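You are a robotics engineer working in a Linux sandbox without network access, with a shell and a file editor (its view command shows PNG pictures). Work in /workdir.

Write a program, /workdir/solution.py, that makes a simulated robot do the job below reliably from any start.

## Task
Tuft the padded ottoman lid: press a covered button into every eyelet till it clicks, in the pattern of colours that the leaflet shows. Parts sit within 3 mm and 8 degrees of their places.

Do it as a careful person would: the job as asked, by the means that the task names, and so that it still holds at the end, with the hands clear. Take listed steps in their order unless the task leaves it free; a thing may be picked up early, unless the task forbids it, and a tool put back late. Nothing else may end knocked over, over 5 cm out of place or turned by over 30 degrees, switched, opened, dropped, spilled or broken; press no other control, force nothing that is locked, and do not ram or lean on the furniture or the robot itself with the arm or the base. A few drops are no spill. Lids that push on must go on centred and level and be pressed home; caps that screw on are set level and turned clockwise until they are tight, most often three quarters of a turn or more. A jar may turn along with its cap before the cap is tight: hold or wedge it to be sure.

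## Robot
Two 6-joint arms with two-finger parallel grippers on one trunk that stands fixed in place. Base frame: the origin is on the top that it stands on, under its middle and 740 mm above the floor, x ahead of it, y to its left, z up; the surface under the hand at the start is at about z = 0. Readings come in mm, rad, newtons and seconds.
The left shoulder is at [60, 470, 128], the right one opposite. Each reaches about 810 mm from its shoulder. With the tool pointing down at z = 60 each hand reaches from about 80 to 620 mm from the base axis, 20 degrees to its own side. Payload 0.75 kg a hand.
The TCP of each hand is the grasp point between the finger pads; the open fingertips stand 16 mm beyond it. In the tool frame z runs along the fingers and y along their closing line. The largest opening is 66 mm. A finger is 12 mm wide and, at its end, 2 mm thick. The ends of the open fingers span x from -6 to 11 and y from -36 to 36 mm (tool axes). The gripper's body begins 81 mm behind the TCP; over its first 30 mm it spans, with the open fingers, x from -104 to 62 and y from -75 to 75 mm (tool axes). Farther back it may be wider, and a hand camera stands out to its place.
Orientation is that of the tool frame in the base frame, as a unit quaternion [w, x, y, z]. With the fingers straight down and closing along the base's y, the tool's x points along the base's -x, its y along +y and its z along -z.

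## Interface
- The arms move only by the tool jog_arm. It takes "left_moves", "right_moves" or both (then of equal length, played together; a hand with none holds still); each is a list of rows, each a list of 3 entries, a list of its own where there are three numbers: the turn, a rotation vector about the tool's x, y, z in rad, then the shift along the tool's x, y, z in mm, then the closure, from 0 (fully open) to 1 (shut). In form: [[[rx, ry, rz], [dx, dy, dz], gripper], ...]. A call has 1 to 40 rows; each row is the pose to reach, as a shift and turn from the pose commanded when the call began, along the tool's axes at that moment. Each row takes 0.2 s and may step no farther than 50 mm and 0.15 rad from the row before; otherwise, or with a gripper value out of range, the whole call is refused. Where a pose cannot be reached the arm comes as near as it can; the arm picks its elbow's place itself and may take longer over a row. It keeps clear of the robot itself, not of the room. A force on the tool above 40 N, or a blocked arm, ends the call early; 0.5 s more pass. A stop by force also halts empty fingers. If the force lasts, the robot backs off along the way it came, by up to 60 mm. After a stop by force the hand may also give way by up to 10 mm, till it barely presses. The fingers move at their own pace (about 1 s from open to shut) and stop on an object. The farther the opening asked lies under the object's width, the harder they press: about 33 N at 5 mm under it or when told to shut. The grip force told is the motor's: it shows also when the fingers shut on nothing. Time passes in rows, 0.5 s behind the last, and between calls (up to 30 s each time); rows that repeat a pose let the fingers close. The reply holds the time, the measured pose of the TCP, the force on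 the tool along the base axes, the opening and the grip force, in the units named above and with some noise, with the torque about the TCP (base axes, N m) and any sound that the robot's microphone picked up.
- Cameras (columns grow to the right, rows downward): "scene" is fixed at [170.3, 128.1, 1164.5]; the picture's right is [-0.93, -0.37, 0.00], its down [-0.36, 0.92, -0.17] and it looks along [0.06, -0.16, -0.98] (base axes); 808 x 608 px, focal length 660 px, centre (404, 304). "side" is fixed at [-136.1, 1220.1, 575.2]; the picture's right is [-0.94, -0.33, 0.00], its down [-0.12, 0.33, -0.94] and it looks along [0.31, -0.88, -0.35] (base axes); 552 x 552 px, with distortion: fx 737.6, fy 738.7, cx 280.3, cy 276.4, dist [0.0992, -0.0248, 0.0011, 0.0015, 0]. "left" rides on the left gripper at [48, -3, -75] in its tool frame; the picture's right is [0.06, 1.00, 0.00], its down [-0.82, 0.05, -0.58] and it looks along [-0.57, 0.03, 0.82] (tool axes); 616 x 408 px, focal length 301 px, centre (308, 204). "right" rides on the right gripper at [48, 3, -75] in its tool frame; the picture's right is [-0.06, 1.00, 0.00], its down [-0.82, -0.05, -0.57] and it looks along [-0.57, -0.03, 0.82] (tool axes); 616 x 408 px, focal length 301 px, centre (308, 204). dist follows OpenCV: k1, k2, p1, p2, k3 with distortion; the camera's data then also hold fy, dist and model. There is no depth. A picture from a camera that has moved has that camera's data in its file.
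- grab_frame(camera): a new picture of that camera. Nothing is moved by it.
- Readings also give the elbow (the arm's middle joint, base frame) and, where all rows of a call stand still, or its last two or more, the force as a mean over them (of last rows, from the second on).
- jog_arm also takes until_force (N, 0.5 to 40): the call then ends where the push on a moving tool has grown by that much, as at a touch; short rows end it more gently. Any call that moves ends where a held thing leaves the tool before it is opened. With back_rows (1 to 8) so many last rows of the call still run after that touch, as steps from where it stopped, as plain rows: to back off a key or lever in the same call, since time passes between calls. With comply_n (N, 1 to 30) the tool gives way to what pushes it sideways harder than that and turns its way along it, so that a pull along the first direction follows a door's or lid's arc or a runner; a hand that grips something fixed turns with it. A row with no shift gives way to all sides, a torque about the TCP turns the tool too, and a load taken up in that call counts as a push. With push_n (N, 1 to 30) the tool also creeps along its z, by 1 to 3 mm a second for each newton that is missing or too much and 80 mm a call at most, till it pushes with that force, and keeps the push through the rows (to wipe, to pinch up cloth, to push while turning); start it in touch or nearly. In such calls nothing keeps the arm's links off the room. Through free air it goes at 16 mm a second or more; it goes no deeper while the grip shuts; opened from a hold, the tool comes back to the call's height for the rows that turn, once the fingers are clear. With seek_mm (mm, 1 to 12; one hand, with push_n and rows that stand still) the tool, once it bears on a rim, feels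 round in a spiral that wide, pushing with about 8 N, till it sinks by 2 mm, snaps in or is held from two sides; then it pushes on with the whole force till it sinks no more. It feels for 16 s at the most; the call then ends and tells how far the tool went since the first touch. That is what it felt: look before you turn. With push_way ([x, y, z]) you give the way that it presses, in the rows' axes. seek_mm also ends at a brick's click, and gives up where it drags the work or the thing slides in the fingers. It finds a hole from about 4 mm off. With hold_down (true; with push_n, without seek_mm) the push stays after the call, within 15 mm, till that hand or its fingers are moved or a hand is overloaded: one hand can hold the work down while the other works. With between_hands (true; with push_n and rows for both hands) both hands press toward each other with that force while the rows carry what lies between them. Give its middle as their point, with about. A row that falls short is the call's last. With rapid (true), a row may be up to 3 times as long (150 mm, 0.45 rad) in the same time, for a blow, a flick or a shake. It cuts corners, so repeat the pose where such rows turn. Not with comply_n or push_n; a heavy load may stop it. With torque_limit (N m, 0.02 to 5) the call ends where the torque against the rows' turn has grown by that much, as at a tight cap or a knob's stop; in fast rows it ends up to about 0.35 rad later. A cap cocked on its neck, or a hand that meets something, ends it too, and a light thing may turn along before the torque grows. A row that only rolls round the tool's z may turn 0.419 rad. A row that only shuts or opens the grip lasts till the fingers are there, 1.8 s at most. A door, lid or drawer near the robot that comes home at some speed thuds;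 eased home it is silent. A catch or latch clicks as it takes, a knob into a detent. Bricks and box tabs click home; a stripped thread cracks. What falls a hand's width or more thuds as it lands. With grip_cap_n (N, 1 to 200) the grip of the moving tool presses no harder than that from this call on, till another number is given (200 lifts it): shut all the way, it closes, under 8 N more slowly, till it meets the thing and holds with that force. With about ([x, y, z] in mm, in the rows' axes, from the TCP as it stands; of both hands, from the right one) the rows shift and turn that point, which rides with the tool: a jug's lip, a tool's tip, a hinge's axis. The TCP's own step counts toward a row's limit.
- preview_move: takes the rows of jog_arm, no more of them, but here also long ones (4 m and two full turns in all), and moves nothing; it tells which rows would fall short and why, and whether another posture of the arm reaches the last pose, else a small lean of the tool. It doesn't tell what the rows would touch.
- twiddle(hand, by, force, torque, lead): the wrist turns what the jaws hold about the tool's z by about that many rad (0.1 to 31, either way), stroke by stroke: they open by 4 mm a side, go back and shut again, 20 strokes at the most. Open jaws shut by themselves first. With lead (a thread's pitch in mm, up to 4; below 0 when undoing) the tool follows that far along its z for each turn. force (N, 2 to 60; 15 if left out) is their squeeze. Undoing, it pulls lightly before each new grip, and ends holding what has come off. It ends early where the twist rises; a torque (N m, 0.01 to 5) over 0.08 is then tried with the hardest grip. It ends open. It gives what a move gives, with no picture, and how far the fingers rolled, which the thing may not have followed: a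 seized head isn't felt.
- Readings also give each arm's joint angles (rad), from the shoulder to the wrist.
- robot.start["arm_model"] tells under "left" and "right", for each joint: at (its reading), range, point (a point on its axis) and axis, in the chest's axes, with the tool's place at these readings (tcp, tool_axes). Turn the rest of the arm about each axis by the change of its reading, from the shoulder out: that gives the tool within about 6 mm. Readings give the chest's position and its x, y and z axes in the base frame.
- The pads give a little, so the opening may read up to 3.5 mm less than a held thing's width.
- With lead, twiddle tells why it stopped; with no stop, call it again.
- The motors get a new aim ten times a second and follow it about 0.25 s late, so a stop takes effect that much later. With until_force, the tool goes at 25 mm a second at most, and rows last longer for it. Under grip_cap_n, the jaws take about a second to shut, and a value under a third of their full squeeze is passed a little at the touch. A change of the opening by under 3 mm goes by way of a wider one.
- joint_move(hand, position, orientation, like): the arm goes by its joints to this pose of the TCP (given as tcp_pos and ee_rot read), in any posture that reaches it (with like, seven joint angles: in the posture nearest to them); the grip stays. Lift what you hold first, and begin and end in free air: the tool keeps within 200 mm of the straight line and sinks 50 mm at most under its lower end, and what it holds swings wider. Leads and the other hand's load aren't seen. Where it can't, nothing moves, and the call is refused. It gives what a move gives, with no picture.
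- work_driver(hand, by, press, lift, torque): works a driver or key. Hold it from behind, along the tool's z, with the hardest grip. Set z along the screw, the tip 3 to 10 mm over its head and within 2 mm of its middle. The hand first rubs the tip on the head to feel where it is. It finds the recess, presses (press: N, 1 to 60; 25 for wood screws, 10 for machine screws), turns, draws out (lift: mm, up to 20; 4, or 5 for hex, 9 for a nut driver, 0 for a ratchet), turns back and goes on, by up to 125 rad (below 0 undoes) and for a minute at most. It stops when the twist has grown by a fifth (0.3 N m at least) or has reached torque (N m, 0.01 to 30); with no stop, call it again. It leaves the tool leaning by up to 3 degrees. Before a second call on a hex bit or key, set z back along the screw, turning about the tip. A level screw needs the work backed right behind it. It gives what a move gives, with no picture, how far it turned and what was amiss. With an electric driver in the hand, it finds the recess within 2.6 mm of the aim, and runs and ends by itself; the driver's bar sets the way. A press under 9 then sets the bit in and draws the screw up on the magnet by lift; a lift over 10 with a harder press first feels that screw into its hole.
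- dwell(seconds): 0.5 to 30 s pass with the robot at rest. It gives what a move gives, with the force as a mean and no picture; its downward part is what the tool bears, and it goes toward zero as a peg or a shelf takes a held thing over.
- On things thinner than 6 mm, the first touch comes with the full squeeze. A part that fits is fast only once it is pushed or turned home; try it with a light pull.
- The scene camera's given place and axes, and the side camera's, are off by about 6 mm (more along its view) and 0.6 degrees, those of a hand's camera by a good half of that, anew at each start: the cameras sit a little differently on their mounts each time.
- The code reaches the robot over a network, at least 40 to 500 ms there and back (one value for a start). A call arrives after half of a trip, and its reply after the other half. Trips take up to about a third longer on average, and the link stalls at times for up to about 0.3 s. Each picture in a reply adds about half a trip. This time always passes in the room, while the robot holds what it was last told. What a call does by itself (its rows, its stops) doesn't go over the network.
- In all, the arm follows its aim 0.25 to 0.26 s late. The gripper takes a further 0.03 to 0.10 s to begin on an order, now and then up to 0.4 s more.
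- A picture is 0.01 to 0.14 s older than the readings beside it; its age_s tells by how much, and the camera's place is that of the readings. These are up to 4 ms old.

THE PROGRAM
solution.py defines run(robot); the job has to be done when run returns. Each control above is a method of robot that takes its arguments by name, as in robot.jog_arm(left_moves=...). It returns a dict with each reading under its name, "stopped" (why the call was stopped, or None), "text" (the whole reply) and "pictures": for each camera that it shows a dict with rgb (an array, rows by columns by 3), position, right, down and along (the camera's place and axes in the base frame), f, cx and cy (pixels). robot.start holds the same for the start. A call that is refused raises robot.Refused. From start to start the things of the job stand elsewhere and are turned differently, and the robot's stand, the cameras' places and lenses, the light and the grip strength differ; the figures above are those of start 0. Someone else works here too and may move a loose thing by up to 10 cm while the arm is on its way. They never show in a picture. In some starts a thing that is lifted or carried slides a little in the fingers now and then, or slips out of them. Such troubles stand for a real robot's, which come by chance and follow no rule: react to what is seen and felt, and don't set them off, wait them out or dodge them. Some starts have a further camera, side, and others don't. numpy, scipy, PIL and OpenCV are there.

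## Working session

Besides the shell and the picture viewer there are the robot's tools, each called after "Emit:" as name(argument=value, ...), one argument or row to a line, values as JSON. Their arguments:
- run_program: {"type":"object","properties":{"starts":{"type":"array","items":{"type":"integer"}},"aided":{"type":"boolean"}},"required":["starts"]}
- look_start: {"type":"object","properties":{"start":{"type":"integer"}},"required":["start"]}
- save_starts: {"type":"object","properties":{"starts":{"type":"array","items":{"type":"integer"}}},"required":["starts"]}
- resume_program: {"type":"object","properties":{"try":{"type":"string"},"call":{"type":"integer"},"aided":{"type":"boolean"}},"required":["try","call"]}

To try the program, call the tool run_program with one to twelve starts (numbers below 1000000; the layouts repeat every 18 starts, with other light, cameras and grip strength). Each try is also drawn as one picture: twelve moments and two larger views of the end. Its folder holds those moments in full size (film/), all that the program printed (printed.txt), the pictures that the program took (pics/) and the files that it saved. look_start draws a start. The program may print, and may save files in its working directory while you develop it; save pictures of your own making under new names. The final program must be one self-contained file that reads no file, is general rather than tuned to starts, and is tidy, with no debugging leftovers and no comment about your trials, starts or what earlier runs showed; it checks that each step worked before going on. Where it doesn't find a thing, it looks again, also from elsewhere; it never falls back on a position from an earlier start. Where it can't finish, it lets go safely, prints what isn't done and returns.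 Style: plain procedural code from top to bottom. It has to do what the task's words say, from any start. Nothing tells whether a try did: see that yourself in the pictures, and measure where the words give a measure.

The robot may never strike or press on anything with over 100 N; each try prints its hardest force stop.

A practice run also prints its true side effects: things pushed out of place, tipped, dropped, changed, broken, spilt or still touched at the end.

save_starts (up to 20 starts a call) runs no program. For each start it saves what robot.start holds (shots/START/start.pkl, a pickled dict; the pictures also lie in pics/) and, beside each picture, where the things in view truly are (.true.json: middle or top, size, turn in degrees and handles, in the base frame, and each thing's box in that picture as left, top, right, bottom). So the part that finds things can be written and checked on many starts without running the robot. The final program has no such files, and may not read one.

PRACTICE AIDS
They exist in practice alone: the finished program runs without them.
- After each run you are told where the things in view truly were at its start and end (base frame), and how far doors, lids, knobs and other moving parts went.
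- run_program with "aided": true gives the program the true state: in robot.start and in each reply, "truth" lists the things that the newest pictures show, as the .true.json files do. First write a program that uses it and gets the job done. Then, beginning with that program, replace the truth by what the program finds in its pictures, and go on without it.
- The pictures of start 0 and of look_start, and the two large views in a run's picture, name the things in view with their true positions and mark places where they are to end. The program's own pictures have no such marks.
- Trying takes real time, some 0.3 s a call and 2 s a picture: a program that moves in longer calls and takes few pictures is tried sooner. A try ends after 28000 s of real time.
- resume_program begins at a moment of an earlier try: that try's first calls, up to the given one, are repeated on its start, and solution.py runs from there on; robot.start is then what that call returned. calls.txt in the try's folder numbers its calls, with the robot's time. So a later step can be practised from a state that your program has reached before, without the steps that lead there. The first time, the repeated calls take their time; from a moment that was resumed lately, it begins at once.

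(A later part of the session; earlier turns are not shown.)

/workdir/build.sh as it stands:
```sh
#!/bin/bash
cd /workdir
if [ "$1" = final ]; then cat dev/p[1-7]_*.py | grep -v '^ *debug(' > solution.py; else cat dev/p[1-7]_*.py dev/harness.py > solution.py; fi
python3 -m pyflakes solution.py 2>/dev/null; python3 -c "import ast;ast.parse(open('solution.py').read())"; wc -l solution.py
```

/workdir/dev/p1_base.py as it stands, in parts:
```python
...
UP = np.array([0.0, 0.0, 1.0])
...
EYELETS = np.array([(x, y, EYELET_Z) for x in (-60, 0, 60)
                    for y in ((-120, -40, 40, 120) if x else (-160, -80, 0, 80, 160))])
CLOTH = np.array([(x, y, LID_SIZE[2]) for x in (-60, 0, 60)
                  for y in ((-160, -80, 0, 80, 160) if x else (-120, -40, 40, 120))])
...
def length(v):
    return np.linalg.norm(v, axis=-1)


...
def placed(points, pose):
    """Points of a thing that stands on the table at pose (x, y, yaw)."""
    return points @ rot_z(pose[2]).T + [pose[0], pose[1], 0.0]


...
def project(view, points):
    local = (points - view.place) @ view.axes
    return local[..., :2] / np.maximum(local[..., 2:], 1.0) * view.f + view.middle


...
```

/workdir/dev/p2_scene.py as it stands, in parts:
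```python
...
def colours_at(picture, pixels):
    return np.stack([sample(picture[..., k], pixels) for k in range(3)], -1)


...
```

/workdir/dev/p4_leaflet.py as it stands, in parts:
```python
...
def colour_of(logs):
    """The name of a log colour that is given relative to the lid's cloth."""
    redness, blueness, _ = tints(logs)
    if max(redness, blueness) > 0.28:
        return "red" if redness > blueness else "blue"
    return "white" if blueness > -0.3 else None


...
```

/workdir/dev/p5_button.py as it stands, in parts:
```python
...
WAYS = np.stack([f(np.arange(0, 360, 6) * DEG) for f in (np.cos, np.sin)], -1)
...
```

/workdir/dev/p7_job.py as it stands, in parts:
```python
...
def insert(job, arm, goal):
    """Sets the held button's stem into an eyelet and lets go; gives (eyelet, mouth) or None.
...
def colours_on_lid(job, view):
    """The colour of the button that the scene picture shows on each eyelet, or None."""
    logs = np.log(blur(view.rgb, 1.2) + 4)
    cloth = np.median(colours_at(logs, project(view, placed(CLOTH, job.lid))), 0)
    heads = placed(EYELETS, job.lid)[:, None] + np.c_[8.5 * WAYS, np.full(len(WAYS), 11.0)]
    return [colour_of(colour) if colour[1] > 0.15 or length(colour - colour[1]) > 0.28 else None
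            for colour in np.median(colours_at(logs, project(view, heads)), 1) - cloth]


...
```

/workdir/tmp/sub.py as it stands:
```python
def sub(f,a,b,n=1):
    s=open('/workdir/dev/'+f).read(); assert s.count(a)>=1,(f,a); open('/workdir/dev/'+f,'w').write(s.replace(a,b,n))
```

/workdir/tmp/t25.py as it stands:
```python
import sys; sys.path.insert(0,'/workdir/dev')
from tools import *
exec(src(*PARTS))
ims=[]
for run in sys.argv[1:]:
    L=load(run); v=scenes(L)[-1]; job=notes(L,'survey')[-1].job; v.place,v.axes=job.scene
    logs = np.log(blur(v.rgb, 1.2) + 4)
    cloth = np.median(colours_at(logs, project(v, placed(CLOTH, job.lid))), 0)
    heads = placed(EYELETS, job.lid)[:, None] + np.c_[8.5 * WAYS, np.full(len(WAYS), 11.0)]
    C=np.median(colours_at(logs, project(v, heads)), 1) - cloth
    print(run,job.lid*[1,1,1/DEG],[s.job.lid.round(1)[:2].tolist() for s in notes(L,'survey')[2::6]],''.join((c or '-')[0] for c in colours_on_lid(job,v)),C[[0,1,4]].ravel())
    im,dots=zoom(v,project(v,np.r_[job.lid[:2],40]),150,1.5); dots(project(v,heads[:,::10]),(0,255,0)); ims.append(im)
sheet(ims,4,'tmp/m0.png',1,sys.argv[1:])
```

```bash
cd /workdir; cat > tmp/e.py <<'E'
import sys; sys.path.insert(0,'tmp')
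from sub import sub
sub('dev/p7_job.py','''    cloth = np.median(colours_at(logs, project(view, placed(CLOTH, job.lid))), 0)
    heads = placed(EYELETS, job.lid)[:, None] + np.c_[8.5 * WAYS, np.full(len(WAYS), 11.0)]
    return [colour_of(colour) if colour[1] > 0.15 or length(colour - colour[1]) > 0.28 else None
            for colour in np.median(colours_at(logs, project(view, heads)), 1) - cloth]
''','''    eyelets = placed(EYELETS, job.lid)[:, None] + 10 * UP
    circle = np.c_[WAYS, np.zeros(len(WAYS))]
    heads, cloth = (np.median(colours_at(logs, project(view, eyelets + radius * circle)), 1)
                    for radius in (8.5, 24.0))
    return [colour_of(colour) if colour[1] > 0.18 or length(colour - colour[1]) > 0.3 else None
            for colour in heads - cloth]
''')
E
python3 tmp/e.py; export OMP_NUM_THREADS=1; python3 tmp/t25.py $(ls -d runs/017_*|xargs -n1 basename) | awk '{for(i=1;i<=NF;i++) if ($i ~ /^[wbr-]{13}$/) print $1,$i}'; grep -n -B14 -A22 'press False' runs/017_start4/trace.txt | cut -c1-170
```

```text
017_start11 wbbwrwrwrwbbw
017_start14 wbbwrwrwrwbbw
017_start15 wbbwrwrwrwbbw
017_start16 wbbwrwrwrwbbw
017_start17 wbbwrwrwrwbbw
017_start3 wbbwrwrwrwbbw
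017_start4 wbbwrwrwrwbbw
017_start5 wbbwrwrwrwbbw
017_start6 wbbwrwrwrwbbw
017_start7 wbbwrwrwr-bbw
017_start8 wbbwrwrwrwbbw
017_start9 wbbwrwrwrwbbw
108- 253  560 line_up True [-0.5 -0.2  0.6]
109- 254  562    !! move descend stopped in row 9 (left hand): touch's line, as far along as the tool got
110- 254  562 descend 7.2 [ 0.4 -1.2]
111- 255  564 press True
112- 259  574 ---- work_on white [470. 402.  22.] score 1.24 loose 5 seated 8
113- 262  584 inspect True left white [465.8 401.2  18.1] t0 y-7
114- 265  590 line_up True [-0.9 -0.7  0. ]
115- 266  592 descend 0.1 [0.8 0.6]
116- 269  595 measure_hold True [ 0.4 -0.   9.3] s23 y-0.06
117- 269  595 pick True left [ 1.  0. 12.] s23 y0.00 rim gap 46 cost 0.3 direct True -> 24.1
118- 271  599 measure_hold True [ 0.4 -0.   9.5] s23 y-0.06
119- 271  599 hover 12 [ 0.   2.3 -0.1]
120- 272  602 line_up True [ 1.3 -1.1  0.3]
121- 273  604 descend 0.9 [ 0.  -1.3]
122: 276  606 press False
123- 280  616 ---- work_on white [186.  28.  22.] score 1.13 loose 5 seated 8
124- 283  626 inspect True right white [185.9  30.6  16. ] t5 y-0
125- 286  633 line_up True [-0.1  0.1  0.3]
126- 287  635 descend -0.2 [-0.8  0.8]
127- 290  638 measure_hold True [ 0.5 -0.2 10.3] s16 y0.05
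128- 290  638 pick True right [ 1.  0. 12.] s23 y0.00 rim gap 46 cost 0.2 direct True -> 24.2
129- 292  641 measure_hold True [ 0.6 -0.   9.8] s16 y0.05
130- 292  641 hover 0 [1.2 1.  0.2]
131- 294  646 line_up True [-0.5  0.3  0.1]
132- 295  648 descend 4.0 [0.6 1.9]
133- 296  650 descend 4.5 [1.5 2.6]
134- 301  656 line_up True [ 1.8 -1.1 -0.4]
135- 302  659 descend 7.3 [0.3 0.3]
136- 303  661 press True
137- 307  668 ---- work_on white [534. 262.  22.] score 1.13 loose 4 seated 9
138- 309  676 inspect True left white [531.  260.7  19.3] t0 y3
139- 312  684 line_up True [-0.8 -1.6  0.8]
140- 313  687 descend 0.3 [0.7 0.1]
141- 316  690 measure_hold True [-0.8 -0.1 18.1] s49 y0.02
142- 316  690 pick True left [ 1.  0. 12.] s23 y0.00 rim gap 46 cost 0.2 direct True -> 23.9
143- 318  695 measure_hold True [-1.2 -0.1 19. ] s47 y0.03
144- 318  695 hover 9 [1.8 0.3 0.1]Traceback (most recent call last):
  File "/workdir/tmp/e.py", line 3, in <module>
    sub('dev/p7_job.py','''    cloth = np.median(colours_at(logs, project(view, placed(CLOTH, job.lid))), 0)
    ~~~^^^^^^^^^^^^^^^^^^^^^^^^^^^^^^^^^^^^^^^^^^^^^^^^^^^^^^^^^^^^^^^^^^^^^^^^^^^^^^^^^^^^^^^^^^^^^^^^^^^^^
        heads = placed(EYELETS, job.lid)[:, None] + np.c_[8.5 * WAYS, np.full(len(WAYS), 11.0)]
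        ^^^^^^^^^^^^^^^^^^^^^^^^^^^^^^^^^^^^^^^^^^^^^^^^^^^^^^^^^^^^^^^^^^^^^^^^^^^^^^^^^^^^^^^
    ...<7 lines>...
                for colour in heads - cloth]
                ^^^^^^^^^^^^^^^^^^^^^^^^^^^^
    ''')
    ^^^^
  File "/workdir/tmp/sub.py", line 2, in sub
    s=open('/workdir/dev/'+f).read(); assert s.count(a)>=1,(f,a); open('/workdir/dev/'+f,'w').write(s.replace(a,b,n))
      ~~~~^^^^^^^^^^^^^^^^^^^
FileNotFoundError: [Errno 2] No such file or directory: '/workdir/dev/dev/p7_job.py'
```

```bash
cd /workdir; sed -i "s#'dev/p7_job.py'#'p7_job.py'#" tmp/e.py; python3 tmp/e.py; export OMP_NUM_THREADS=1; python3 tmp/t25.py $(ls -d runs/017_*|xargs -n1 basename) | awk '{for(i=1;i<=NF;i++) if ($i ~ /^[wbr-]{13}$/) print $1,$i}' | grep -vc wbbwrwrwrwbbw; cat tmp/v16.py; python3 tmp/v16.py 017_start4:276 017_start3:386 017_start17:292
```

```text
0
# fits of several runs: v16.py RUN:call ...
import sys; sys.path.insert(0,'/workdir/dev')
from tools import *
exec(src(*PARTS))
ims=[];lab=[]; cache={}
for a in sys.argv[1:]:
    run,calls=a.split(':'); L=load(run); F=notes(L,'fit_button')
    for n in map(int,calls.split(',')):
        f=[f for f in F if f.n<=n][-1]
        T=[d for k,d in L[:f.at] if k=='grab_frame'][-1].get('truth',[]); T=[t for t in T if t['name']=='covered button']
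        v=f.view; c,ax=f.pose; s=v.f/length(c-v.place)
        t=min(T,key=lambda t:length(c-t['centre'])) if T else None
        print(run,f.n,f.caller,'share %.2f'%f.share,'logs',f.logs-f.logs[1],'fit',c.round(1),'t%.0f'%(angle(ax,-UP)/DEG),'rough',f.rough[0].round(1),'mid',(c+6.85*ax).round(1),t and (t['centre'],t['tilt']),'dist %.0f'%length(c-v.place))
        im,dots=zoom(v,project(v,c+5*ax),int(26*s),200/int(26*s),0.8)
        for part in outlines(v,c,ax,2.5): dots(part[0],(0,255,0))
        for e in f.edges: dots(e,(255,255,0),2)
        ims.append(cv2.resize(im,(400,400))); lab.append('%s %d %s %.2f'%(run[9:],f.n,f.caller,f.share))
sheet(ims,4,'tmp/m0.png',1,lab)
017_start4 276 press share 0.41 logs [-0.03  0.    0.07] fit [426.9 109.2  47.9] t2 rough [425.9 112.1  51.5] mid [427.2 109.1  41.1] ([423.0, 113.0, 41.0], 0) dist 131
017_start3 386 measure_hold share 0.34 logs [0.03 0.   0.  ] fit [321.5 -92.9  67.3] t78 rough [320.5 -91.1  68.6] mid [320.3 -86.3  65.8] ([326.0, -99.0, 69.0], 4) dist 100
017_start17 292 measure_hold share 0.39 logs [0.01 0.   0.04] fit [558.5 398.2  62.5] t1 rough [559.3 398.2  61.6] mid [558.6 398.2  55.7] ([558.0, 398.0, 54.0], 8) dist 96
```

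View /workdir/tmp/m0.png

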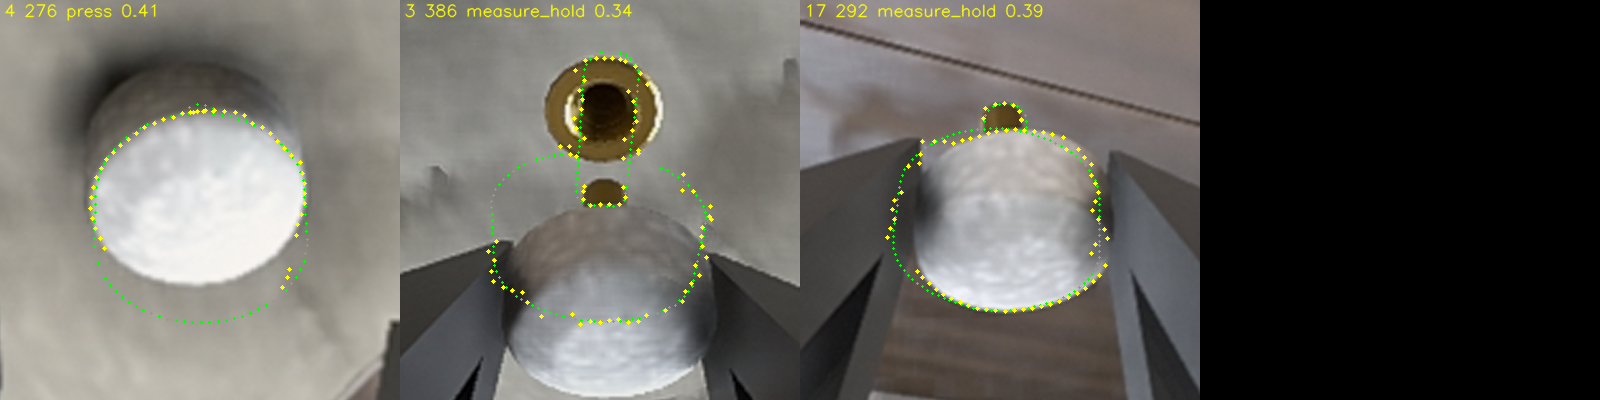

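```bash
cd /workdir; ./build.sh
```

```text
1759 solution.py
```

Emit:
run_program(
  starts=[1008,1009,1010,1018,1020,1021,1029,1030,1031,1033,1035,1040],
  aided=true,
)

```text
start 1008: the program ran to its end; ended at 1347 s after 578 calls; force stops 0; side effects: none; picture: runs/018_start1008/film.png
truly, at the start (base frame, mm): padded ottoman lid middle [345.0, 0.0, 25.0], turned -90.0 degrees; covered button middle [458.0, 324.0, 20.0], turned 129.0 degrees; covered button middle [110.0, -63.0, 15.0], turned 82.0 degrees; covered button middle [173.0, 190.0, 15.0], turned -50.0 degrees; covered button middle [265.0, 230.0, 13.0], turned -12.0 degrees; covered button middle [495.0, -252.0, 16.0], turned -127.0 degrees; covered button middle [537.0, 257.0, 15.0], turned -40.0 degrees; covered button middle [248.0, 390.0, 15.0], turned -150.0 degrees; covered button middle [130.0, -248.0, 15.0], turned 120.0 degrees; covered button middle [185.0, -436.0, 15.0], turned 69.0 degrees; covered button middle [441.0, 435.0, 15.0], turned -166.0 degrees; covered button middle [499.0, -407.0, 15.0], turned -172.0 degrees; covered button middle [183.0, -245.0, 15.0], turned -64.0 degrees; covered button middle [180.0, 330.0, 15.0], turned -116.0 degrees; button block middle [345.0, -305.0, 11.0], turned -90.0 degrees; leaflet middle [599.0, -73.0, 133.0], turned -89.0 degrees
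truly, at the end (base frame, mm): padded ottoman lid middle [345.0, 0.0, 25.0], turned -90.0 degrees; covered button middle [345.0, 0.0, 39.0], turned 86.0 degrees; covered button middle [345.0, -80.0, 39.0], turned 125.0 degrees; covered button middle [345.0, 160.0, 39.0], turned -20.0 degrees; covered button middle [285.0, -120.0, 39.0], turned 53.0 degrees; covered button middle [345.0, -160.0, 39.0], turned -10.0 degrees; covered button middle [405.0, 120.0, 39.0], turned -67.0 degrees; covered button middle [345.0, 80.0, 39.0], turned -170.0 degrees; covered button middle [285.0, -40.0, 39.0], turned 129.0 degrees; covered button middle [405.0, 40.0, 39.0], turned -144.0 degrees; covered button middle [285.0, 40.0, 39.0], turned 150.0 degrees; covered button middle [405.0, -40.0, 39.0], turned -132.0 degrees; covered button middle [405.0, -120.0, 39.0], turned -51.0 degrees; covered button middle [285.0, 120.0, 39.0], turned -168.0 degrees; painted drawer middle [290.0, 700.0, 85.0], turned -90.0 degrees; corner block middle [160.0, -700.0, 18.0], turned 180.0 degrees
Done: every button has clicked into its eyelet.
t 1346 real 1835 turns 24 fails ['  83  204 pick False left [ 1.  0. 12.] ', ' 270  658 pick False right [ 1.  0. 12.]', ' 451 1054 find_mouth None', ' 453 1057 hover None']

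start 1009: the program ran to its end; ended at 828 s after 398 calls; force stops 0; side effects: none; picture: runs/018_start1009/film.png
truly, at the start (base frame, mm): padded ottoman lid middle [332.0, -62.0, 25.0], turned -90.0 degrees; covered button middle [134.0, 299.0, 15.0], turned 30.0 degrees; covered button middle [47.0, -149.0, 15.0], turned -9.0 degrees; covered button middle [378.0, 189.0, 15.0], turned -92.0 degrees; covered button middle [210.0, 347.0, 15.0], turned 71.0 degrees; covered button middle [134.0, -299.0, 15.0], turned -104.0 degrees; covered button middle [519.0, 280.0, 15.0], turned 10.0 degrees; covered button middle [358.0, 380.0, 15.0], turned -19.0 degrees; covered button middle [154.0, -383.0, 15.0], turned 76.0 degrees; covered button middle [200.0, -463.0, 15.0], turned -73.0 degrees; covered button middle [280.0, 379.0, 15.0], turned 157.0 degrees; covered button middle [214.0, -344.0, 15.0], turned -103.0 degrees; covered button middle [355.0, -466.0, 15.0], turned -18.0 degrees; covered button middle [165.0, 223.0, 15.0], turned -3.0 degrees; button block middle [345.0, -355.0, 11.0], turned -90.0 degrees; leaflet middle [581.0, 20.0, 133.0], turned -88.0 degrees
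truly, at the end (base frame, mm): padded ottoman lid middle [332.0, -62.0, 25.0], turned -90.0 degrees; covered button middle [332.0, 98.0, 39.0], turned -5.0 degrees; covered button middle [391.0, -182.0, 39.0], turned -92.0 degrees; covered button middle [332.0, -62.0, 39.0], turned 144.0 degrees; covered button middle [332.0, 18.0, 39.0], turned 24.0 degrees; covered button middle [331.0, -222.0, 39.0], turned -163.0 degrees; covered button middle [392.0, 58.0, 39.0], turned -5.0 degrees; covered button middle [272.0, 58.0, 39.0], turned -95.0 degrees; covered button middle [392.0, -22.0, 39.0], turned -105.0 degrees; covered button middle [272.0, -102.0, 39.0], turned -90.0 degrees; covered button middle [272.0, -22.0, 39.0], turned 144.0 degrees; covered button middle [392.0, -102.0, 39.0], turned 179.0 degrees; covered button middle [271.0, -182.0, 39.0], turned 25.0 degrees; covered button middle [331.0, -142.0, 39.0], turned 75.0 degrees; painted drawer middle [293.0, 648.0, 85.0], turned -88.0 degrees; corner block middle [160.0, -750.0, 18.0], turned 180.0 degrees
Done: every button has clicked into its eyelet.
t 828 real 1164 turns 14 fails [' 355  746 find_mouth None']

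start 1010: the program ran to its end; ended at 834 s after 397 calls; force stops 0; side effects: none; picture: runs/018_start1010/film.png
truly, at the start (base frame, mm): padded ottoman lid middle [345.0, 0.0, 25.0], turned -90.0 degrees; covered button middle [132.0, 246.0, 15.0], turned -7.0 degrees; covered button middle [170.0, -397.0, 15.0], turned 102.0 degrees; covered button middle [438.0, 425.0, 15.0], turned -25.0 degrees; covered button middle [498.0, 182.0, 10.0], turned -56.0 degrees; covered button middle [503.0, -369.0, 15.0], turned -30.0 degrees; covered button middle [97.0, 312.0, 15.0], turned -165.0 degrees; covered button middle [147.0, 112.0, 15.0], turned -10.0 degrees; covered button middle [489.0, -37.0, 15.0], turned -169.0 degrees; covered button middle [183.0, -168.0, 15.0], turned -26.0 degrees; covered button middle [149.0, 196.0, 15.0], turned 19.0 degrees; covered button middle [396.0, -415.0, 15.0], turned -137.0 degrees; covered button middle [140.0, -243.0, 15.0], turned -39.0 degrees; covered button middle [194.0, 340.0, 15.0], turned 39.0 degrees; button block middle [387.0, 304.0, 11.0], turned -87.0 degrees; thumb nut middle [330.0, 480.0, 8.0], turned 90.0 degrees
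truly, at the end (base frame, mm): padded ottoman lid middle [345.0, 0.0, 25.0], turned -90.0 degrees; covered button middle [345.0, 160.0, 39.0], turned -3.0 degrees; covered button middle [405.0, -120.0, 39.0], turned -66.0 degrees; covered button middle [345.0, 0.0, 39.0], turned -95.0 degrees; covered button middle [345.0, -80.0, 39.0], turned 178.0 degrees; covered button middle [345.0, -160.0, 39.0], turned 7.0 degrees; covered button middle [285.0, 120.0, 39.0], turned 157.0 degrees; covered button middle [345.0, 80.0, 39.0], turned -38.0 degrees; covered button middle [405.0, 40.0, 39.0], turned -142.0 degrees; covered button middle [405.0, -40.0, 39.0], turned -10.0 degrees; covered button middle [285.0, 40.0, 39.0], turned 6.0 degrees; covered button middle [285.0, -40.0, 39.0], turned -98.0 degrees; covered button middle [285.0, -120.0, 39.0], turned -40.0 degrees; covered button middle [405.0, 120.0, 39.0], turned -19.0 degrees; painted drawer middle [290.0, 700.0, 85.0], turned -90.0 degrees; corner block middle [160.0, -700.0, 18.0], turned 180.0 degrees
Done: every button has clicked into its eyelet.
t 834 real 1145 turns 14 fails []

start 1018: the program ran to its end; ended at 1034 s after 424 calls; force stops 0; side effects: none; picture: runs/018_start1018/film.png
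truly, at the start (base frame, mm): padded ottoman lid middle [345.0, 0.0, 25.0], turned -90.0 degrees; covered button middle [176.0, 98.0, 15.0], turned 54.0 degrees; covered button middle [181.0, -52.0, 15.0], turned -52.0 degrees; covered button middle [567.0, 317.0, 15.0], turned 53.0 degrees; covered button middle [233.0, 322.0, 20.0], turned -176.0 degrees; covered button middle [458.0, -421.0, 15.0], turned -165.0 degrees; covered button middle [168.0, 188.0, 15.0], turned -132.0 degrees; covered button middle [409.0, 245.0, 10.0], turned -4.0 degrees; covered button middle [491.0, -136.0, 15.0], turned -168.0 degrees; covered button middle [104.0, -60.0, 15.0], turned -10.0 degrees; covered button middle [456.0, 391.0, 15.0], turned -42.0 degrees; covered button middle [390.0, -410.0, 15.0], turned -179.0 degrees; covered button middle [130.0, -335.0, 21.0], turned 30.0 degrees; covered button middle [361.0, 435.0, 10.0], turned -145.0 degrees; button block middle [345.0, 305.0, 11.0], turned -90.0 degrees; leaflet middle [624.0, 10.0, 133.0], turned -91.0 degrees
truly, at the end (base frame, mm): padded ottoman lid middle [345.0, 0.0, 25.0], turned -90.0 degrees; covered button middle [345.0, 0.0, 39.0], turned 39.0 degrees; covered button middle [405.0, -120.0, 39.0], turned -68.0 degrees; covered button middle [345.0, 160.0, 39.0], turned 24.0 degrees; covered button middle [345.0, 80.0, 39.0], turned 151.0 degrees; covered button middle [345.0, -160.0, 39.0], turned -106.0 degrees; covered button middle [285.0, 120.0, 39.0], turned -138.0 degrees; covered button middle [345.0, -80.0, 39.0], turned 12.0 degrees; covered button middle [405.0, -40.0, 39.0], turned -154.0 degrees; covered button middle [285.0, -40.0, 39.0], turned -41.0 degrees; covered button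 middle [285.0, 40.0, 39.0], turned -75.0 degrees; covered button middle [405.0, 40.0, 39.0], turned -160.0 degrees; covered button middle [285.0, -120.0, 39.0], turned -58.0 degrees; covered button middle [405.0, 120.0, 39.0], turned -109.0 degrees; painted drawer middle [290.0, 700.0, 85.0], turned -90.0 degrees; corner block middle [160.0, -700.0, 18.0], turned -180.0 degrees
Done: every button has clicked into its eyelet.
t 1034 real 1376 turns 16 fails []

start 1020: the program ran to its end; ended at 939 s after 425 calls; force stops 0; side effects: none; picture: runs/018_start1020/film.png
truly, at the start (base frame, mm): padded ottoman lid middle [327.0, -4.0, 25.0], turned -91.0 degrees; covered button middle [414.0, 425.0, 15.0], turned 140.0 degrees; covered button middle [145.0, -265.0, 15.0], turned 46.0 degrees; covered button middle [614.0, 298.0, 15.0], turned 132.0 degrees; covered button middle [360.0, 225.0, 13.0], turned 13.0 degrees; covered button middle [116.0, -146.0, 15.0], turned 34.0 degrees; covered button middle [350.0, 401.0, 15.0], turned 35.0 degrees; covered button middle [170.0, 333.0, 15.0], turned 14.0 degrees; covered button middle [213.0, -344.0, 13.0], turned 89.0 degrees; covered button middle [450.0, -412.0, 15.0], turned 117.0 degrees; covered button middle [221.0, 433.0, 15.0], turned 12.0 degrees; covered button middle [438.0, -251.0, 21.0], turned -47.0 degrees; covered button middle [126.0, -89.0, 15.0], turned -139.0 degrees; covered button middle [516.0, 223.0, 15.0], turned 1.0 degrees; button block middle [345.0, -305.0, 11.0], turned -90.0 degrees; leaflet middle [600.0, -102.0, 133.0], turned -85.0 degrees
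truly, at the end (base frame, mm): padded ottoman lid middle [327.0, -4.0, 25.0], turned -91.0 degrees; covered button middle [329.0, 156.0, 39.0], turned 76.0 degrees; covered button middle [266.0, -123.0, 39.0], turned 28.0 degrees; covered button middle [327.0, -4.0, 39.0], turned 89.0 degrees; covered button middle [326.0, -84.0, 39.0], turned -57.0 degrees; covered button middle [325.0, -164.0, 39.0], turned -22.0 degrees; covered button middle [328.0, 76.0, 39.0], turned -31.0 degrees; covered button middle [268.0, 117.0, 39.0], turned -56.0 degrees; covered button middle [387.0, 36.0, 39.0], turned -23.0 degrees; covered button middle [267.0, -43.0, 39.0], turned 164.0 degrees; covered button middle [267.0, 37.0, 39.0], turned -124.0 degrees; covered button middle [387.0, -44.0, 39.0], turned -49.0 degrees; covered button middle [386.0, -124.0, 39.0], turned -159.0 degrees; covered button middle [388.0, 116.0, 39.0], turned -14.0 degrees; painted drawer middle [290.0, 700.0, 85.0], turned -90.0 degrees; corner block middle [160.0, -700.0, 18.0], turned -180.0 degrees
Done: every button has clicked into its eyelet.
t 938 real 1303 turns 16 fails [' 361  775 press False']

start 1021: the program ran to its end; ended at 1077 s after 516 calls; force stops 0; side effects: none; picture: runs/018_start1021/film.png
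truly, at the start (base frame, mm): padded ottoman lid middle [338.0, 47.0, 25.0], turned -90.0 degrees; covered button middle [137.0, 140.0, 15.0], turned 108.0 degrees; covered button middle [135.0, -323.0, 15.0], turned -158.0 degrees; covered button middle [102.0, 212.0, 15.0], turned -35.0 degrees; covered button middle [196.0, 402.0, 15.0], turned 180.0 degrees; covered button middle [454.0, -232.0, 15.0], turned 72.0 degrees; covered button middle [556.0, 377.0, 15.0], turned 31.0 degrees; covered button middle [534.0, 395.0, 15.0], turned -82.0 degrees; covered button middle [491.0, -143.0, 15.0], turned 171.0 degrees; covered button middle [432.0, -417.0, 15.0], turned 119.0 degrees; covered button middle [402.0, 450.0, 15.0], turned 115.0 degrees; covered button middle [136.0, -13.0, 15.0], turned -104.0 degrees; covered button middle [517.0, -238.0, 15.0], turned -74.0 degrees; covered button middle [524.0, 316.0, 13.0], turned 130.0 degrees; button block middle [295.0, -244.0, 11.0], turned -94.0 degrees; button block middle [346.0, 329.0, 11.0], turned -87.0 degrees
truly, at the end (base frame, mm): padded ottoman lid middle [338.0, 47.0, 25.0], turned -90.0 degrees; covered button middle [337.0, -113.0, 39.0], turned 79.0 degrees; covered button middle [277.0, -73.0, 39.0], turned -87.0 degrees; covered button middle [338.0, 207.0, 39.0], turned 144.0 degrees; covered button middle [278.0, 167.0, 39.0], turned 68.0 degrees; covered button middle [338.0, 47.0, 39.0], turned -10.0 degrees; covered button middle [338.0, 127.0, 39.0], turned -117.0 degrees; covered button middle [398.0, 167.0, 39.0], turned -114.0 degrees; covered button middle [278.0, 87.0, 39.0], turned -144.0 degrees; covered button middle [398.0, 7.0, 39.0], turned 151.0 degrees; covered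 button middle [398.0, 87.0, 39.0], turned 42.0 degrees; covered button middle [278.0, 7.0, 39.0], turned -118.0 degrees; covered button middle [338.0, -33.0, 39.0], turned -37.0 degrees; covered button middle [397.0, -73.0, 39.0], turned 140.0 degrees; painted drawer middle [290.0, 750.0, 85.0], turned -90.0 degrees; corner block middle [160.0, -735.0, 18.0], turned 0.0 degrees
Done: every button has clicked into its eyelet.
t 1077 real 1517 turns 22 fails [' 142  324 pick False left [ 1.  0. 12.] ', ' 403  846 inspect False right white [  3']

start 1029: the program ran to its end; ended at 951 s after 423 calls; force stops 0; side effects: none; picture: runs/018_start1029/film.png
truly, at the start (base frame, mm): padded ottoman lid middle [386.0, 23.0, 25.0], turned -90.0 degrees; covered button middle [171.0, 6.0, 15.0], turned 92.0 degrees; covered button middle [225.0, -173.0, 15.0], turned 86.0 degrees; covered button middle [239.0, 13.0, 15.0], turned 0.0 degrees; covered button middle [609.0, 276.0, 15.0], turned -38.0 degrees; covered button middle [110.0, -334.0, 15.0], turned 15.0 degrees; covered button middle [529.0, 319.0, 15.0], turned 16.0 degrees; covered button middle [214.0, 190.0, 15.0], turned -52.0 degrees; covered button middle [261.0, -234.0, 21.0], turned -140.0 degrees; covered button middle [124.0, -279.0, 10.0], turned 66.0 degrees; covered button middle [524.0, 278.0, 10.0], turned -143.0 degrees; covered button middle [308.0, -411.0, 15.0], turned 95.0 degrees; covered button middle [467.0, -330.0, 15.0], turned -96.0 degrees; covered button middle [136.0, 293.0, 15.0], turned 131.0 degrees; button block middle [320.0, -283.0, 11.0], turned -86.0 degrees; button block middle [335.0, 309.0, 11.0], turned -88.0 degrees
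truly, at the end (base frame, mm): padded ottoman lid middle [385.0, 23.0, 25.0], turned -90.0 degrees; covered button middle [384.0, -137.0, 39.0], turned 65.0 degrees; covered button middle [325.0, -96.0, 39.0], turned 82.0 degrees; covered button middle [387.0, 183.0, 39.0], turned 14.0 degrees; covered button middle [446.0, 143.0, 39.0], turned -49.0 degrees; covered button middle [385.0, 23.0, 39.0], turned -123.0 degrees; covered button middle [385.0, -57.0, 39.0], turned -147.0 degrees; covered button middle [326.0, 144.0, 39.0], turned -62.0 degrees; covered button middle [325.0, -16.0, 39.0], turned -52.0 degrees; covered button middle [445.0, -17.0, 39.0], turned 85.0 degrees; covered button middle [446.0, 63.0, 39.0], turned -27.0 degrees; covered button middle [326.0, 64.0, 39.0], turned 163.0 degrees; covered button middle [445.0, -97.0, 39.0], turned -54.0 degrees; covered button middle [386.0, 103.0, 39.0], turned 99.0 degrees; painted drawer middle [290.0, 700.0, 85.0], turned -90.0 degrees; corner block middle [160.0, -700.0, 18.0], turned 180.0 degrees
Done: every button has clicked into its eyelet.
t 951 real 1280 turns 16 fails [' 307  661 pick False left [ 1.  0. 12.] ']

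start 1030: the program ran to its end; ended at 792 s after 381 calls; force stops 0; side effects: none; picture: runs/018_start1030/film.png
truly, at the start (base frame, mm): padded ottoman lid middle [359.0, -6.0, 25.0], turned -92.0 degrees; covered button middle [209.0, 417.0, 15.0], turned 140.0 degrees; covered button middle [123.0, -142.0, 15.0], turned 4.0 degrees; covered button middle [359.0, 395.0, 15.0], turned 122.0 degrees; covered button middle [465.0, 399.0, 15.0], turned -123.0 degrees; covered button middle [347.0, -431.0, 15.0], turned 124.0 degrees; covered button middle [272.0, 402.0, 15.0], turned 27.0 degrees; covered button middle [117.0, 270.0, 15.0], turned -145.0 degrees; covered button middle [190.0, -170.0, 15.0], turned 135.0 degrees; covered button middle [136.0, -218.0, 15.0], turned -126.0 degrees; covered button middle [125.0, 85.0, 15.0], turned 22.0 degrees; covered button middle [292.0, -445.0, 15.0], turned -49.0 degrees; covered button middle [185.0, 27.0, 15.0], turned -170.0 degrees; covered button middle [530.0, 259.0, 15.0], turned 98.0 degrees; button block middle [345.0, 305.0, 11.0], turned -90.0 degrees; thumb nut middle [330.0, 480.0, 8.0], turned 90.0 degrees
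truly, at the end (base frame, mm): padded ottoman lid middle [359.0, -7.0, 25.0], turned -92.0 degrees; covered button middle [359.0, -7.0, 39.0], turned -150.0 degrees; covered button middle [415.0, -128.0, 39.0], turned -53.0 degrees; covered button middle [364.0, 153.0, 39.0], turned 106.0 degrees; covered button middle [423.0, 112.0, 39.0], turned -170.0 degrees; covered button middle [354.0, -166.0, 39.0], turned -152.0 degrees; covered button middle [303.0, 115.0, 39.0], turned -17.0 degrees; covered button middle [362.0, 73.0, 39.0], turned -143.0 degrees; covered button middle [418.0, -48.0, 39.0], turned 161.0 degrees; covered button middle [298.0, -45.0, 39.0], turned -155.0 degrees; covered button middle [300.0, 35.0, 39.0], turned 2.0 degrees; covered button middle [420.0, 32.0, 39.0], turned -26.0 degrees; covered button middle [357.0, -87.0, 39.0], turned 173.0 degrees; covered button middle [295.0, -125.0, 39.0], turned 24.0 degrees; painted drawer middle [290.0, 700.0, 85.0], turned -90.0 degrees; corner block middle [160.0, -700.0, 18.0], turned 180.0 degrees
Done: every button has clicked into its eyelet.
t 792 real 1082 turns 13 fails [' 365  761 measure_hold False [-0.1 -0.  ']

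start 1031: the program ran to its end; ended at 949 s after 405 calls; force stops 0; side effects: none; picture: runs/018_start1031/film.png
truly, at the start (base frame, mm): padded ottoman lid middle [345.0, 0.0, 25.0], turned -90.0 degrees; covered button middle [191.0, 368.0, 15.0], turned -106.0 degrees; covered button middle [393.0, -416.0, 15.0], turned 11.0 degrees; covered button middle [373.0, 398.0, 15.0], turned 159.0 degrees; covered button middle [561.0, 277.0, 15.0], turned -39.0 degrees; covered button middle [399.0, 242.0, 15.0], turned -85.0 degrees; covered button middle [510.0, 301.0, 15.0], turned 21.0 degrees; covered button middle [99.0, -173.0, 15.0], turned 82.0 degrees; covered button middle [182.0, -277.0, 15.0], turned 30.0 degrees; covered button middle [166.0, 250.0, 15.0], turned -174.0 degrees; covered button middle [202.0, -408.0, 15.0], turned 122.0 degrees; covered button middle [110.0, -80.0, 15.0], turned 67.0 degrees; covered button middle [303.0, 420.0, 15.0], turned 28.0 degrees; button block middle [345.0, 305.0, 11.0], turned -90.0 degrees; leaflet middle [604.0, 7.0, 133.0], turned -92.0 degrees; button block middle [345.0, -305.0, 11.0], turned -90.0 degrees
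truly, at the end (base frame, mm): padded ottoman lid middle [345.0, 0.0, 25.0], turned -90.0 degrees; covered button middle [345.0, 0.0, 39.0], turned -154.0 degrees; covered button middle [285.0, -120.0, 39.0], turned 76.0 degrees; covered button middle [345.0, 160.0, 39.0], turned 143.0 degrees; covered button middle [345.0, -80.0, 39.0], turned -53.0 degrees; covered button middle [345.0, -160.0, 39.0], turned -164.0 degrees; covered button middle [405.0, 120.0, 39.0], turned -85.0 degrees; covered button middle [345.0, 80.0, 39.0], turned -23.0 degrees; covered button middle [405.0, 40.0, 39.0], turned 126.0 degrees; covered button middle [285.0, -40.0, 39.0], turned 59.0 degrees; covered button middle [285.0, 40.0, 39.0], turned 176.0 degrees; covered button middle [405.0, -40.0, 39.0], turned 34.0 degrees; covered button middle [405.0, -120.0, 39.0], turned 16.0 degrees; covered button middle [285.0, 120.0, 39.0], turned -26.0 degrees; painted drawer middle [290.0, 700.0, 85.0], turned -90.0 degrees; corner block middle [160.0, -700.0, 18.0], turned 180.0 degrees
Done: every button has clicked into its eyelet.
t 948 real 1255 turns 15 fails []

start 1033: the program ran to its end; ended at 793 s after 394 calls; force stops 0; side effects: none; picture: runs/018_start1033/film.png
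truly, at the start (base frame, mm): padded ottoman lid middle [347.0, -2.0, 25.0], turned -90.0 degrees; covered button middle [447.0, 239.0, 15.0], turned -93.0 degrees; covered button middle [298.0, -252.0, 21.0], turned 11.0 degrees; covered button middle [432.0, 430.0, 15.0], turned -158.0 degrees; covered button middle [598.0, 283.0, 15.0], turned 54.0 degrees; covered button middle [211.0, -413.0, 15.0], turned -85.0 degrees; covered button middle [152.0, 358.0, 15.0], turned 35.0 degrees; covered button middle [126.0, 236.0, 15.0], turned -62.0 degrees; covered button middle [534.0, -290.0, 13.0], turned -98.0 degrees; covered button middle [186.0, -343.0, 15.0], turned -104.0 degrees; covered button middle [474.0, 379.0, 15.0], turned 101.0 degrees; covered button middle [479.0, -389.0, 15.0], turned -20.0 degrees; covered button middle [149.0, -59.0, 15.0], turned 143.0 degrees; covered button middle [208.0, 353.0, 15.0], turned 146.0 degrees; button block middle [345.0, 305.0, 11.0], turned -90.0 degrees; button block middle [345.0, -305.0, 11.0], turned -90.0 degrees
truly, at the end (base frame, mm): padded ottoman lid middle [347.0, -2.0, 25.0], turned -90.0 degrees; covered button middle [347.0, -2.0, 39.0], turned -113.0 degrees; covered button middle [287.0, -122.0, 39.0], turned 57.0 degrees; covered button middle [347.0, 158.0, 39.0], turned 139.0 degrees; covered button middle [407.0, 118.0, 39.0], turned 26.0 degrees; covered button middle [347.0, -162.0, 39.0], turned 15.0 degrees; covered button middle [287.0, 118.0, 39.0], turned 87.0 degrees; covered button middle [347.0, -82.0, 39.0], turned -71.0 degrees; covered button middle [407.0, 38.0, 39.0], turned 151.0 degrees; covered button middle [287.0, -42.0, 39.0], turned -161.0 degrees; covered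 button middle [287.0, 38.0, 39.0], turned 41.0 degrees; covered button middle [407.0, -42.0, 39.0], turned 12.0 degrees; covered button middle [407.0, -122.0, 39.0], turned 98.0 degrees; covered button middle [347.0, 78.0, 39.0], turned 90.0 degrees; painted drawer middle [290.0, 700.0, 85.0], turned -90.0 degrees; corner block middle [160.0, -700.0, 18.0], turned 180.0 degrees
Done: every button has clicked into its eyelet.
t 793 real 1096 turns 14 fails []

start 1035: the program ran to its end; ended at 807 s after 371 calls; force stops 0; side effects: none; picture: runs/018_start1035/film.png
truly, at the start (base frame, mm): padded ottoman lid middle [278.0, -27.0, 25.0], turned 91.0 degrees; covered button middle [328.0, 222.0, 15.0], turned -112.0 degrees; covered button middle [96.0, -272.0, 15.0], turned 130.0 degrees; covered button middle [481.0, 392.0, 15.0], turned 37.0 degrees; covered button middle [495.0, 325.0, 15.0], turned -43.0 degrees; covered button middle [451.0, -52.0, 15.0], turned -114.0 degrees; covered button middle [187.0, 268.0, 15.0], turned 55.0 degrees; covered button middle [158.0, 377.0, 15.0], turned -24.0 degrees; covered button middle [243.0, -433.0, 15.0], turned -31.0 degrees; covered button middle [467.0, -171.0, 15.0], turned -38.0 degrees; covered button middle [443.0, 182.0, 15.0], turned -138.0 degrees; covered button middle [409.0, -390.0, 15.0], turned 100.0 degrees; covered button middle [317.0, -333.0, 21.0], turned -147.0 degrees; covered button middle [610.0, 164.0, 15.0], turned 117.0 degrees; button block middle [345.0, 305.0, 11.0], turned -90.0 degrees; button block middle [345.0, -305.0, 11.0], turned -90.0 degrees
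truly, at the end (base frame, mm): padded ottoman lid middle [278.0, -27.0, 25.0], turned 91.0 degrees; covered button middle [276.0, 133.0, 39.0], turned -124.0 degrees; covered button middle [279.0, -107.0, 39.0], turned 100.0 degrees; covered button middle [278.0, -27.0, 39.0], turned -7.0 degrees; covered button middle [336.0, 94.0, 39.0], turned -74.0 degrees; covered button middle [280.0, -187.0, 39.0], turned -130.0 degrees; covered button middle [277.0, 53.0, 39.0], turned 67.0 degrees; covered button middle [217.0, 92.0, 39.0], turned -47.0 degrees; covered button middle [217.0, 12.0, 39.0], turned -36.0 degrees; covered button middle [338.0, -66.0, 39.0], turned -16.0 degrees; covered button middle [337.0, 14.0, 39.0], turned -150.0 degrees; covered button middle [218.0, -68.0, 39.0], turned 129.0 degrees; covered button middle [339.0, -146.0, 39.0], turned -137.0 degrees; covered button middle [219.0, -148.0, 39.0], turned 72.0 degrees; painted drawer middle [290.0, 700.0, 85.0], turned -90.0 degrees; corner block middle [160.0, -700.0, 18.0], turned -180.0 degrees
Done: every button has clicked into its eyelet.
t 806 real 1096 turns 13 fails []

start 1040: the program ran to its end; ended at 817 s after 382 calls; force stops 0; side effects: none; picture: runs/018_start1040/film.png
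truly, at the start (base frame, mm): padded ottoman lid middle [362.0, -63.0, 25.0], turned 88.0 degrees; covered button middle [143.0, 41.0, 15.0], turned -84.0 degrees; covered button middle [497.0, -387.0, 15.0], turned -13.0 degrees; covered button middle [417.0, 397.0, 15.0], turned -103.0 degrees; covered button middle [52.0, 108.0, 15.0], turned 3.0 degrees; covered button middle [187.0, -345.0, 15.0], turned 158.0 degrees; covered button middle [455.0, 333.0, 15.0], turned 117.0 degrees; covered button middle [114.0, 287.0, 15.0], turned -164.0 degrees; covered button middle [125.0, -316.0, 15.0], turned -124.0 degrees; covered button middle [148.0, -102.0, 15.0], turned -39.0 degrees; covered button middle [225.0, 355.0, 15.0], turned 99.0 degrees; covered button middle [170.0, -250.0, 15.0], turned -125.0 degrees; covered button middle [158.0, -47.0, 15.0], turned 32.0 degrees; covered button middle [176.0, 245.0, 15.0], turned 92.0 degrees; button block middle [345.0, 255.0, 11.0], turned -90.0 degrees; button block middle [345.0, -355.0, 11.0], turned -90.0 degrees
truly, at the end (base frame, mm): padded ottoman lid middle [362.0, -64.0, 25.0], turned 88.0 degrees; covered button middle [362.0, -64.0, 39.0], turned -110.0 degrees; covered button middle [418.0, -186.0, 39.0], turned 16.0 degrees; covered button middle [368.0, 96.0, 39.0], turned -151.0 degrees; covered button middle [359.0, -143.0, 39.0], turned -84.0 degrees; covered button middle [356.0, -223.0, 39.0], turned 95.0 degrees; covered button middle [426.0, 54.0, 39.0], turned 117.0 degrees; covered button middle [365.0, 16.0, 39.0], turned 161.0 degrees; covered button middle [301.0, -101.0, 39.0], turned -63.0 degrees; covered button middle [303.0, -21.0, 39.0], turned -29.0 degrees; covered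 button middle [423.0, -26.0, 39.0], turned 114.0 degrees; covered button middle [420.0, -106.0, 39.0], turned -153.0 degrees; covered button middle [298.0, -181.0, 39.0], turned 3.0 degrees; covered button middle [306.0, 59.0, 39.0], turned 106.0 degrees; painted drawer middle [294.0, 648.0, 85.0], turned -88.0 degrees; corner block middle [160.0, -750.0, 18.0], turned 180.0 degrees
Done: every button has clicked into its eyelet.
t 817 real 1131 turns 13 fails []
```

```bash
cd /workdir; cat tmp/tr.py; python3 tmp/tr.py 018_start1008 018_start1021 | cut -c1-220
```

```text
# one line for each turn of a run
import sys,re
for run in sys.argv[1:]:
    print('==',run); line=''
    for l in open(f'/workdir/runs/{run}/trace.txt'):
        n,t,rest=l.split(None,2); rest=rest.strip()
        w=rest.split()
        if w[0]=='----':
            print(line); line='%s %s %s'%(n,w[2][0],re.search(r'\[.*?\]',rest).group(0).replace('. ',' ').replace('  ',' ').replace('.]',']'))
        elif w[0]=='inspect': line+=' I'+(w[2][0]+':'+w[-2] if w[1]=='True' else 'F')
        elif w[0]=='pick': line+=' P'+w[2][0]+('S' if ' stem ' in rest else 'E' if ' edge ' in rest else '')+re.search(r' s(-?\d+)',rest).group(1)+('' if 'direct True' in rest else 'X')+('' if w[1]=='True' else '!F(%s)'%w[-1])
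        elif w[0]=='measure_hold': line+=' m'+(re.search(r' s(-?\d+)',rest).group(1) if w[1]=='True' else 'F')
        elif w[0]=='hover': line+=' H'+w[1]
        elif w[0]=='descend': line+=' d'+str(round(float(w[1])))
        elif w[0]=='press': line+=' PRESS' if w[1]=='True' else ' press!F'
        elif w[0]=='plan_lay_down': line+=' LAY'+('' if w[1]=='True' else '!F')
        elif w[0]=='travel': line+=' tF'
        elif w[0]=='find_mouth': line+=' mouthF'
        elif w[0]=='search': line+=' SEARCH'+rest[6:]
        elif w[0]=='!!': line+='' if 'touch' in rest else ' !!'+rest[3:90]
        elif w[0]=='line_up': line+='' if w[1]=='True' else ' luF'
        else: line+=' '+rest
    print(line)
== 018_start1008
 calibrate True [344.2  -3.6  -0.6] read_pattern wbbwrwrwrwbbw
49 r [172 188 22] Il:t0 d0 m22 Pl23 m21 H8 d2 d7 PRESS
74 r [464 322 22] Il:t0 d1 Pl23!F(35.1)
86 r [500 314 22] Il:t179 d1 PlS142X LAY d2
105 r [ 94 118 22] Ir:t100 d0 m55 Pl60X LAY m56 d4
128 r [136 158 22] Ir:t60 d1 m29 Pl30 m29 H6 d2 d8 PRESS
155 r [ 484 -250  22] Ir:t150 d2 PrS142X LAY d2
174 r [ 372 -414  22] Ir:t96 d-1 m58 Pr60X LAY m59 d5
193 r [ 136 -156  22] Ir:t59 d-1 m21 Pr23 m21 H4 d1 d6 PRESS
217 b [ 126 -250  22] Ir:t0 d-1 m22 Pr23 m22 H1 d2 d8 PRESS
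241 b [444 430 22] Il:t0 d-1 m22 Pl23 m22 H2 d1 d8 PRESS
266 b [ 180 -438  22] Ir:t0 Pr-38X!F(46.1)
273 b [ 494 -412  22] Ir:t1 d-1 m21 Pr23 m19 m19 H10 d1 d7 PRESS
300 b [ 218 -476  22] Ir:t178 d1 PrS135X LAY d0
315 b [ 524 -416  22] Ir:t99 d-1 m56 Pr60X LAY m56 d5
334 b [ 112 -172  22] Il:t59 d0 m29 Pr30 m29 H11 d5 d4 d6 PRESS
365 w [184 328 22] Il:t1 d0 m22 Pl23 m22 H3 d0 d7 PRESS
389 w [542 252 22] Il:t1 d-1 m21 Pl23 m21 H12 d0 d7 PRESS
415 w [252 388 22] Il:t0 d0 m23 Pl23 m24 H7 d2 d7 PRESS
439 w [ 180 -248  22] Ir:t1 d1 m22 Pr23 m30 mouthF m60 HNone LAY m19 d2
462 w [108 -64 22] Il:t2 d-1 m23 Pl23 m22 H5 d4 d4 d6 PRESS
489 w [ 130 -156  22] Ir:t98 d1 m82 Pr82X LAY m83 d7
507 w [ 90 -146  22] Ir:t59 d-1 m28 Pr30 m28 H9 d3 d6 PRESS
531 w [268 220 22] Il:t93 d0 m102 Pl98X LAY m101 d4
549 w [ 94 126 22] Ir:t57 d0 m31 Pl30 m31 H0 d0 d9 PRESS
== 018_start1021
 calibrate True [340.8  51.5   0.7] read_pattern wbbwrwrwrwbbw
49 r [ 450 -224  22] Ir:t168 d-2 PrS128X LAY d1
66 r [ 86 -146  22] Il:t100 d0 m69 Pr68X LAY m69 d4
87 r [ 506 -332  22] Ir:t58 d0 m30 Pr30 m30 H6 d0 d8 PRESS
112 r [138 140 22] Ir:t0 d0 m22 Pr23 m22 H4 d1 d7 PRESS
137 r [100 214 22] Il:t0 Pl23!F(45.8)
145 r [ 20 184 22] Il:t178 d0 PlS135X LAY d4
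160 r [ 90 128 22] Il:t100 d1 m62 Pl68X LAY m61 d4
178 r [136 158 22] Il:t59 d0 m21 Pl23 m21 H8 d1 d8 PRESS
203 b [400 456 22] Il:t1 d-1 m23 Pl23 m23 H11 d0 d8 PRESS
226 b [140 -12 22] Ir:t0 d0 m22 Pr23 m23 H1 d1 d7 PRESS
252 b [ 440 -412  22] Ir:t0 d0 m22 Pr23 m22 H10 d6 d2 d8 PRESS
277 b [ 498 -136  22] Ir:t1 d1 m21 Pr23 m21 H2 d1 d8 PRESS
302 w [194 404 22] Il:t0 d0 m20 Pl23 m21 H3 d1 d8 PRESS
326 w [516 318 22] Il:t99 d1 m75 Pl75X LAY m75 d6
346 w [138 12 22] Ir:t58 d0 m30 Pl30 m31 H9 d6 d5 d8 PRESS
375 w [ 528 -234  22] Ir:t0 d-1 m20 Pr23 m20 H5 d0 d7 PRESS
399 w [ 32 -604  22] IF
406 w [ 142 -320  22] Ir:t0 d-1 m29 Pr30 m29 H0 d1 d7 PRESS
432 w [532 404 22] Il:t0 d0 m23 Pl23 m22 H12 d-1 d7 PRESS
458 w [548 384 22] Il:t165 d-1 PlS128X LAY d1
474 w [532 354 22] Il:t100 d1 m55 Pl60X LAY m55 d5
492 w [126 74 22] Il:t58 d-1 m20 Pl23 m20 H7 d1 d8 PRESS
```

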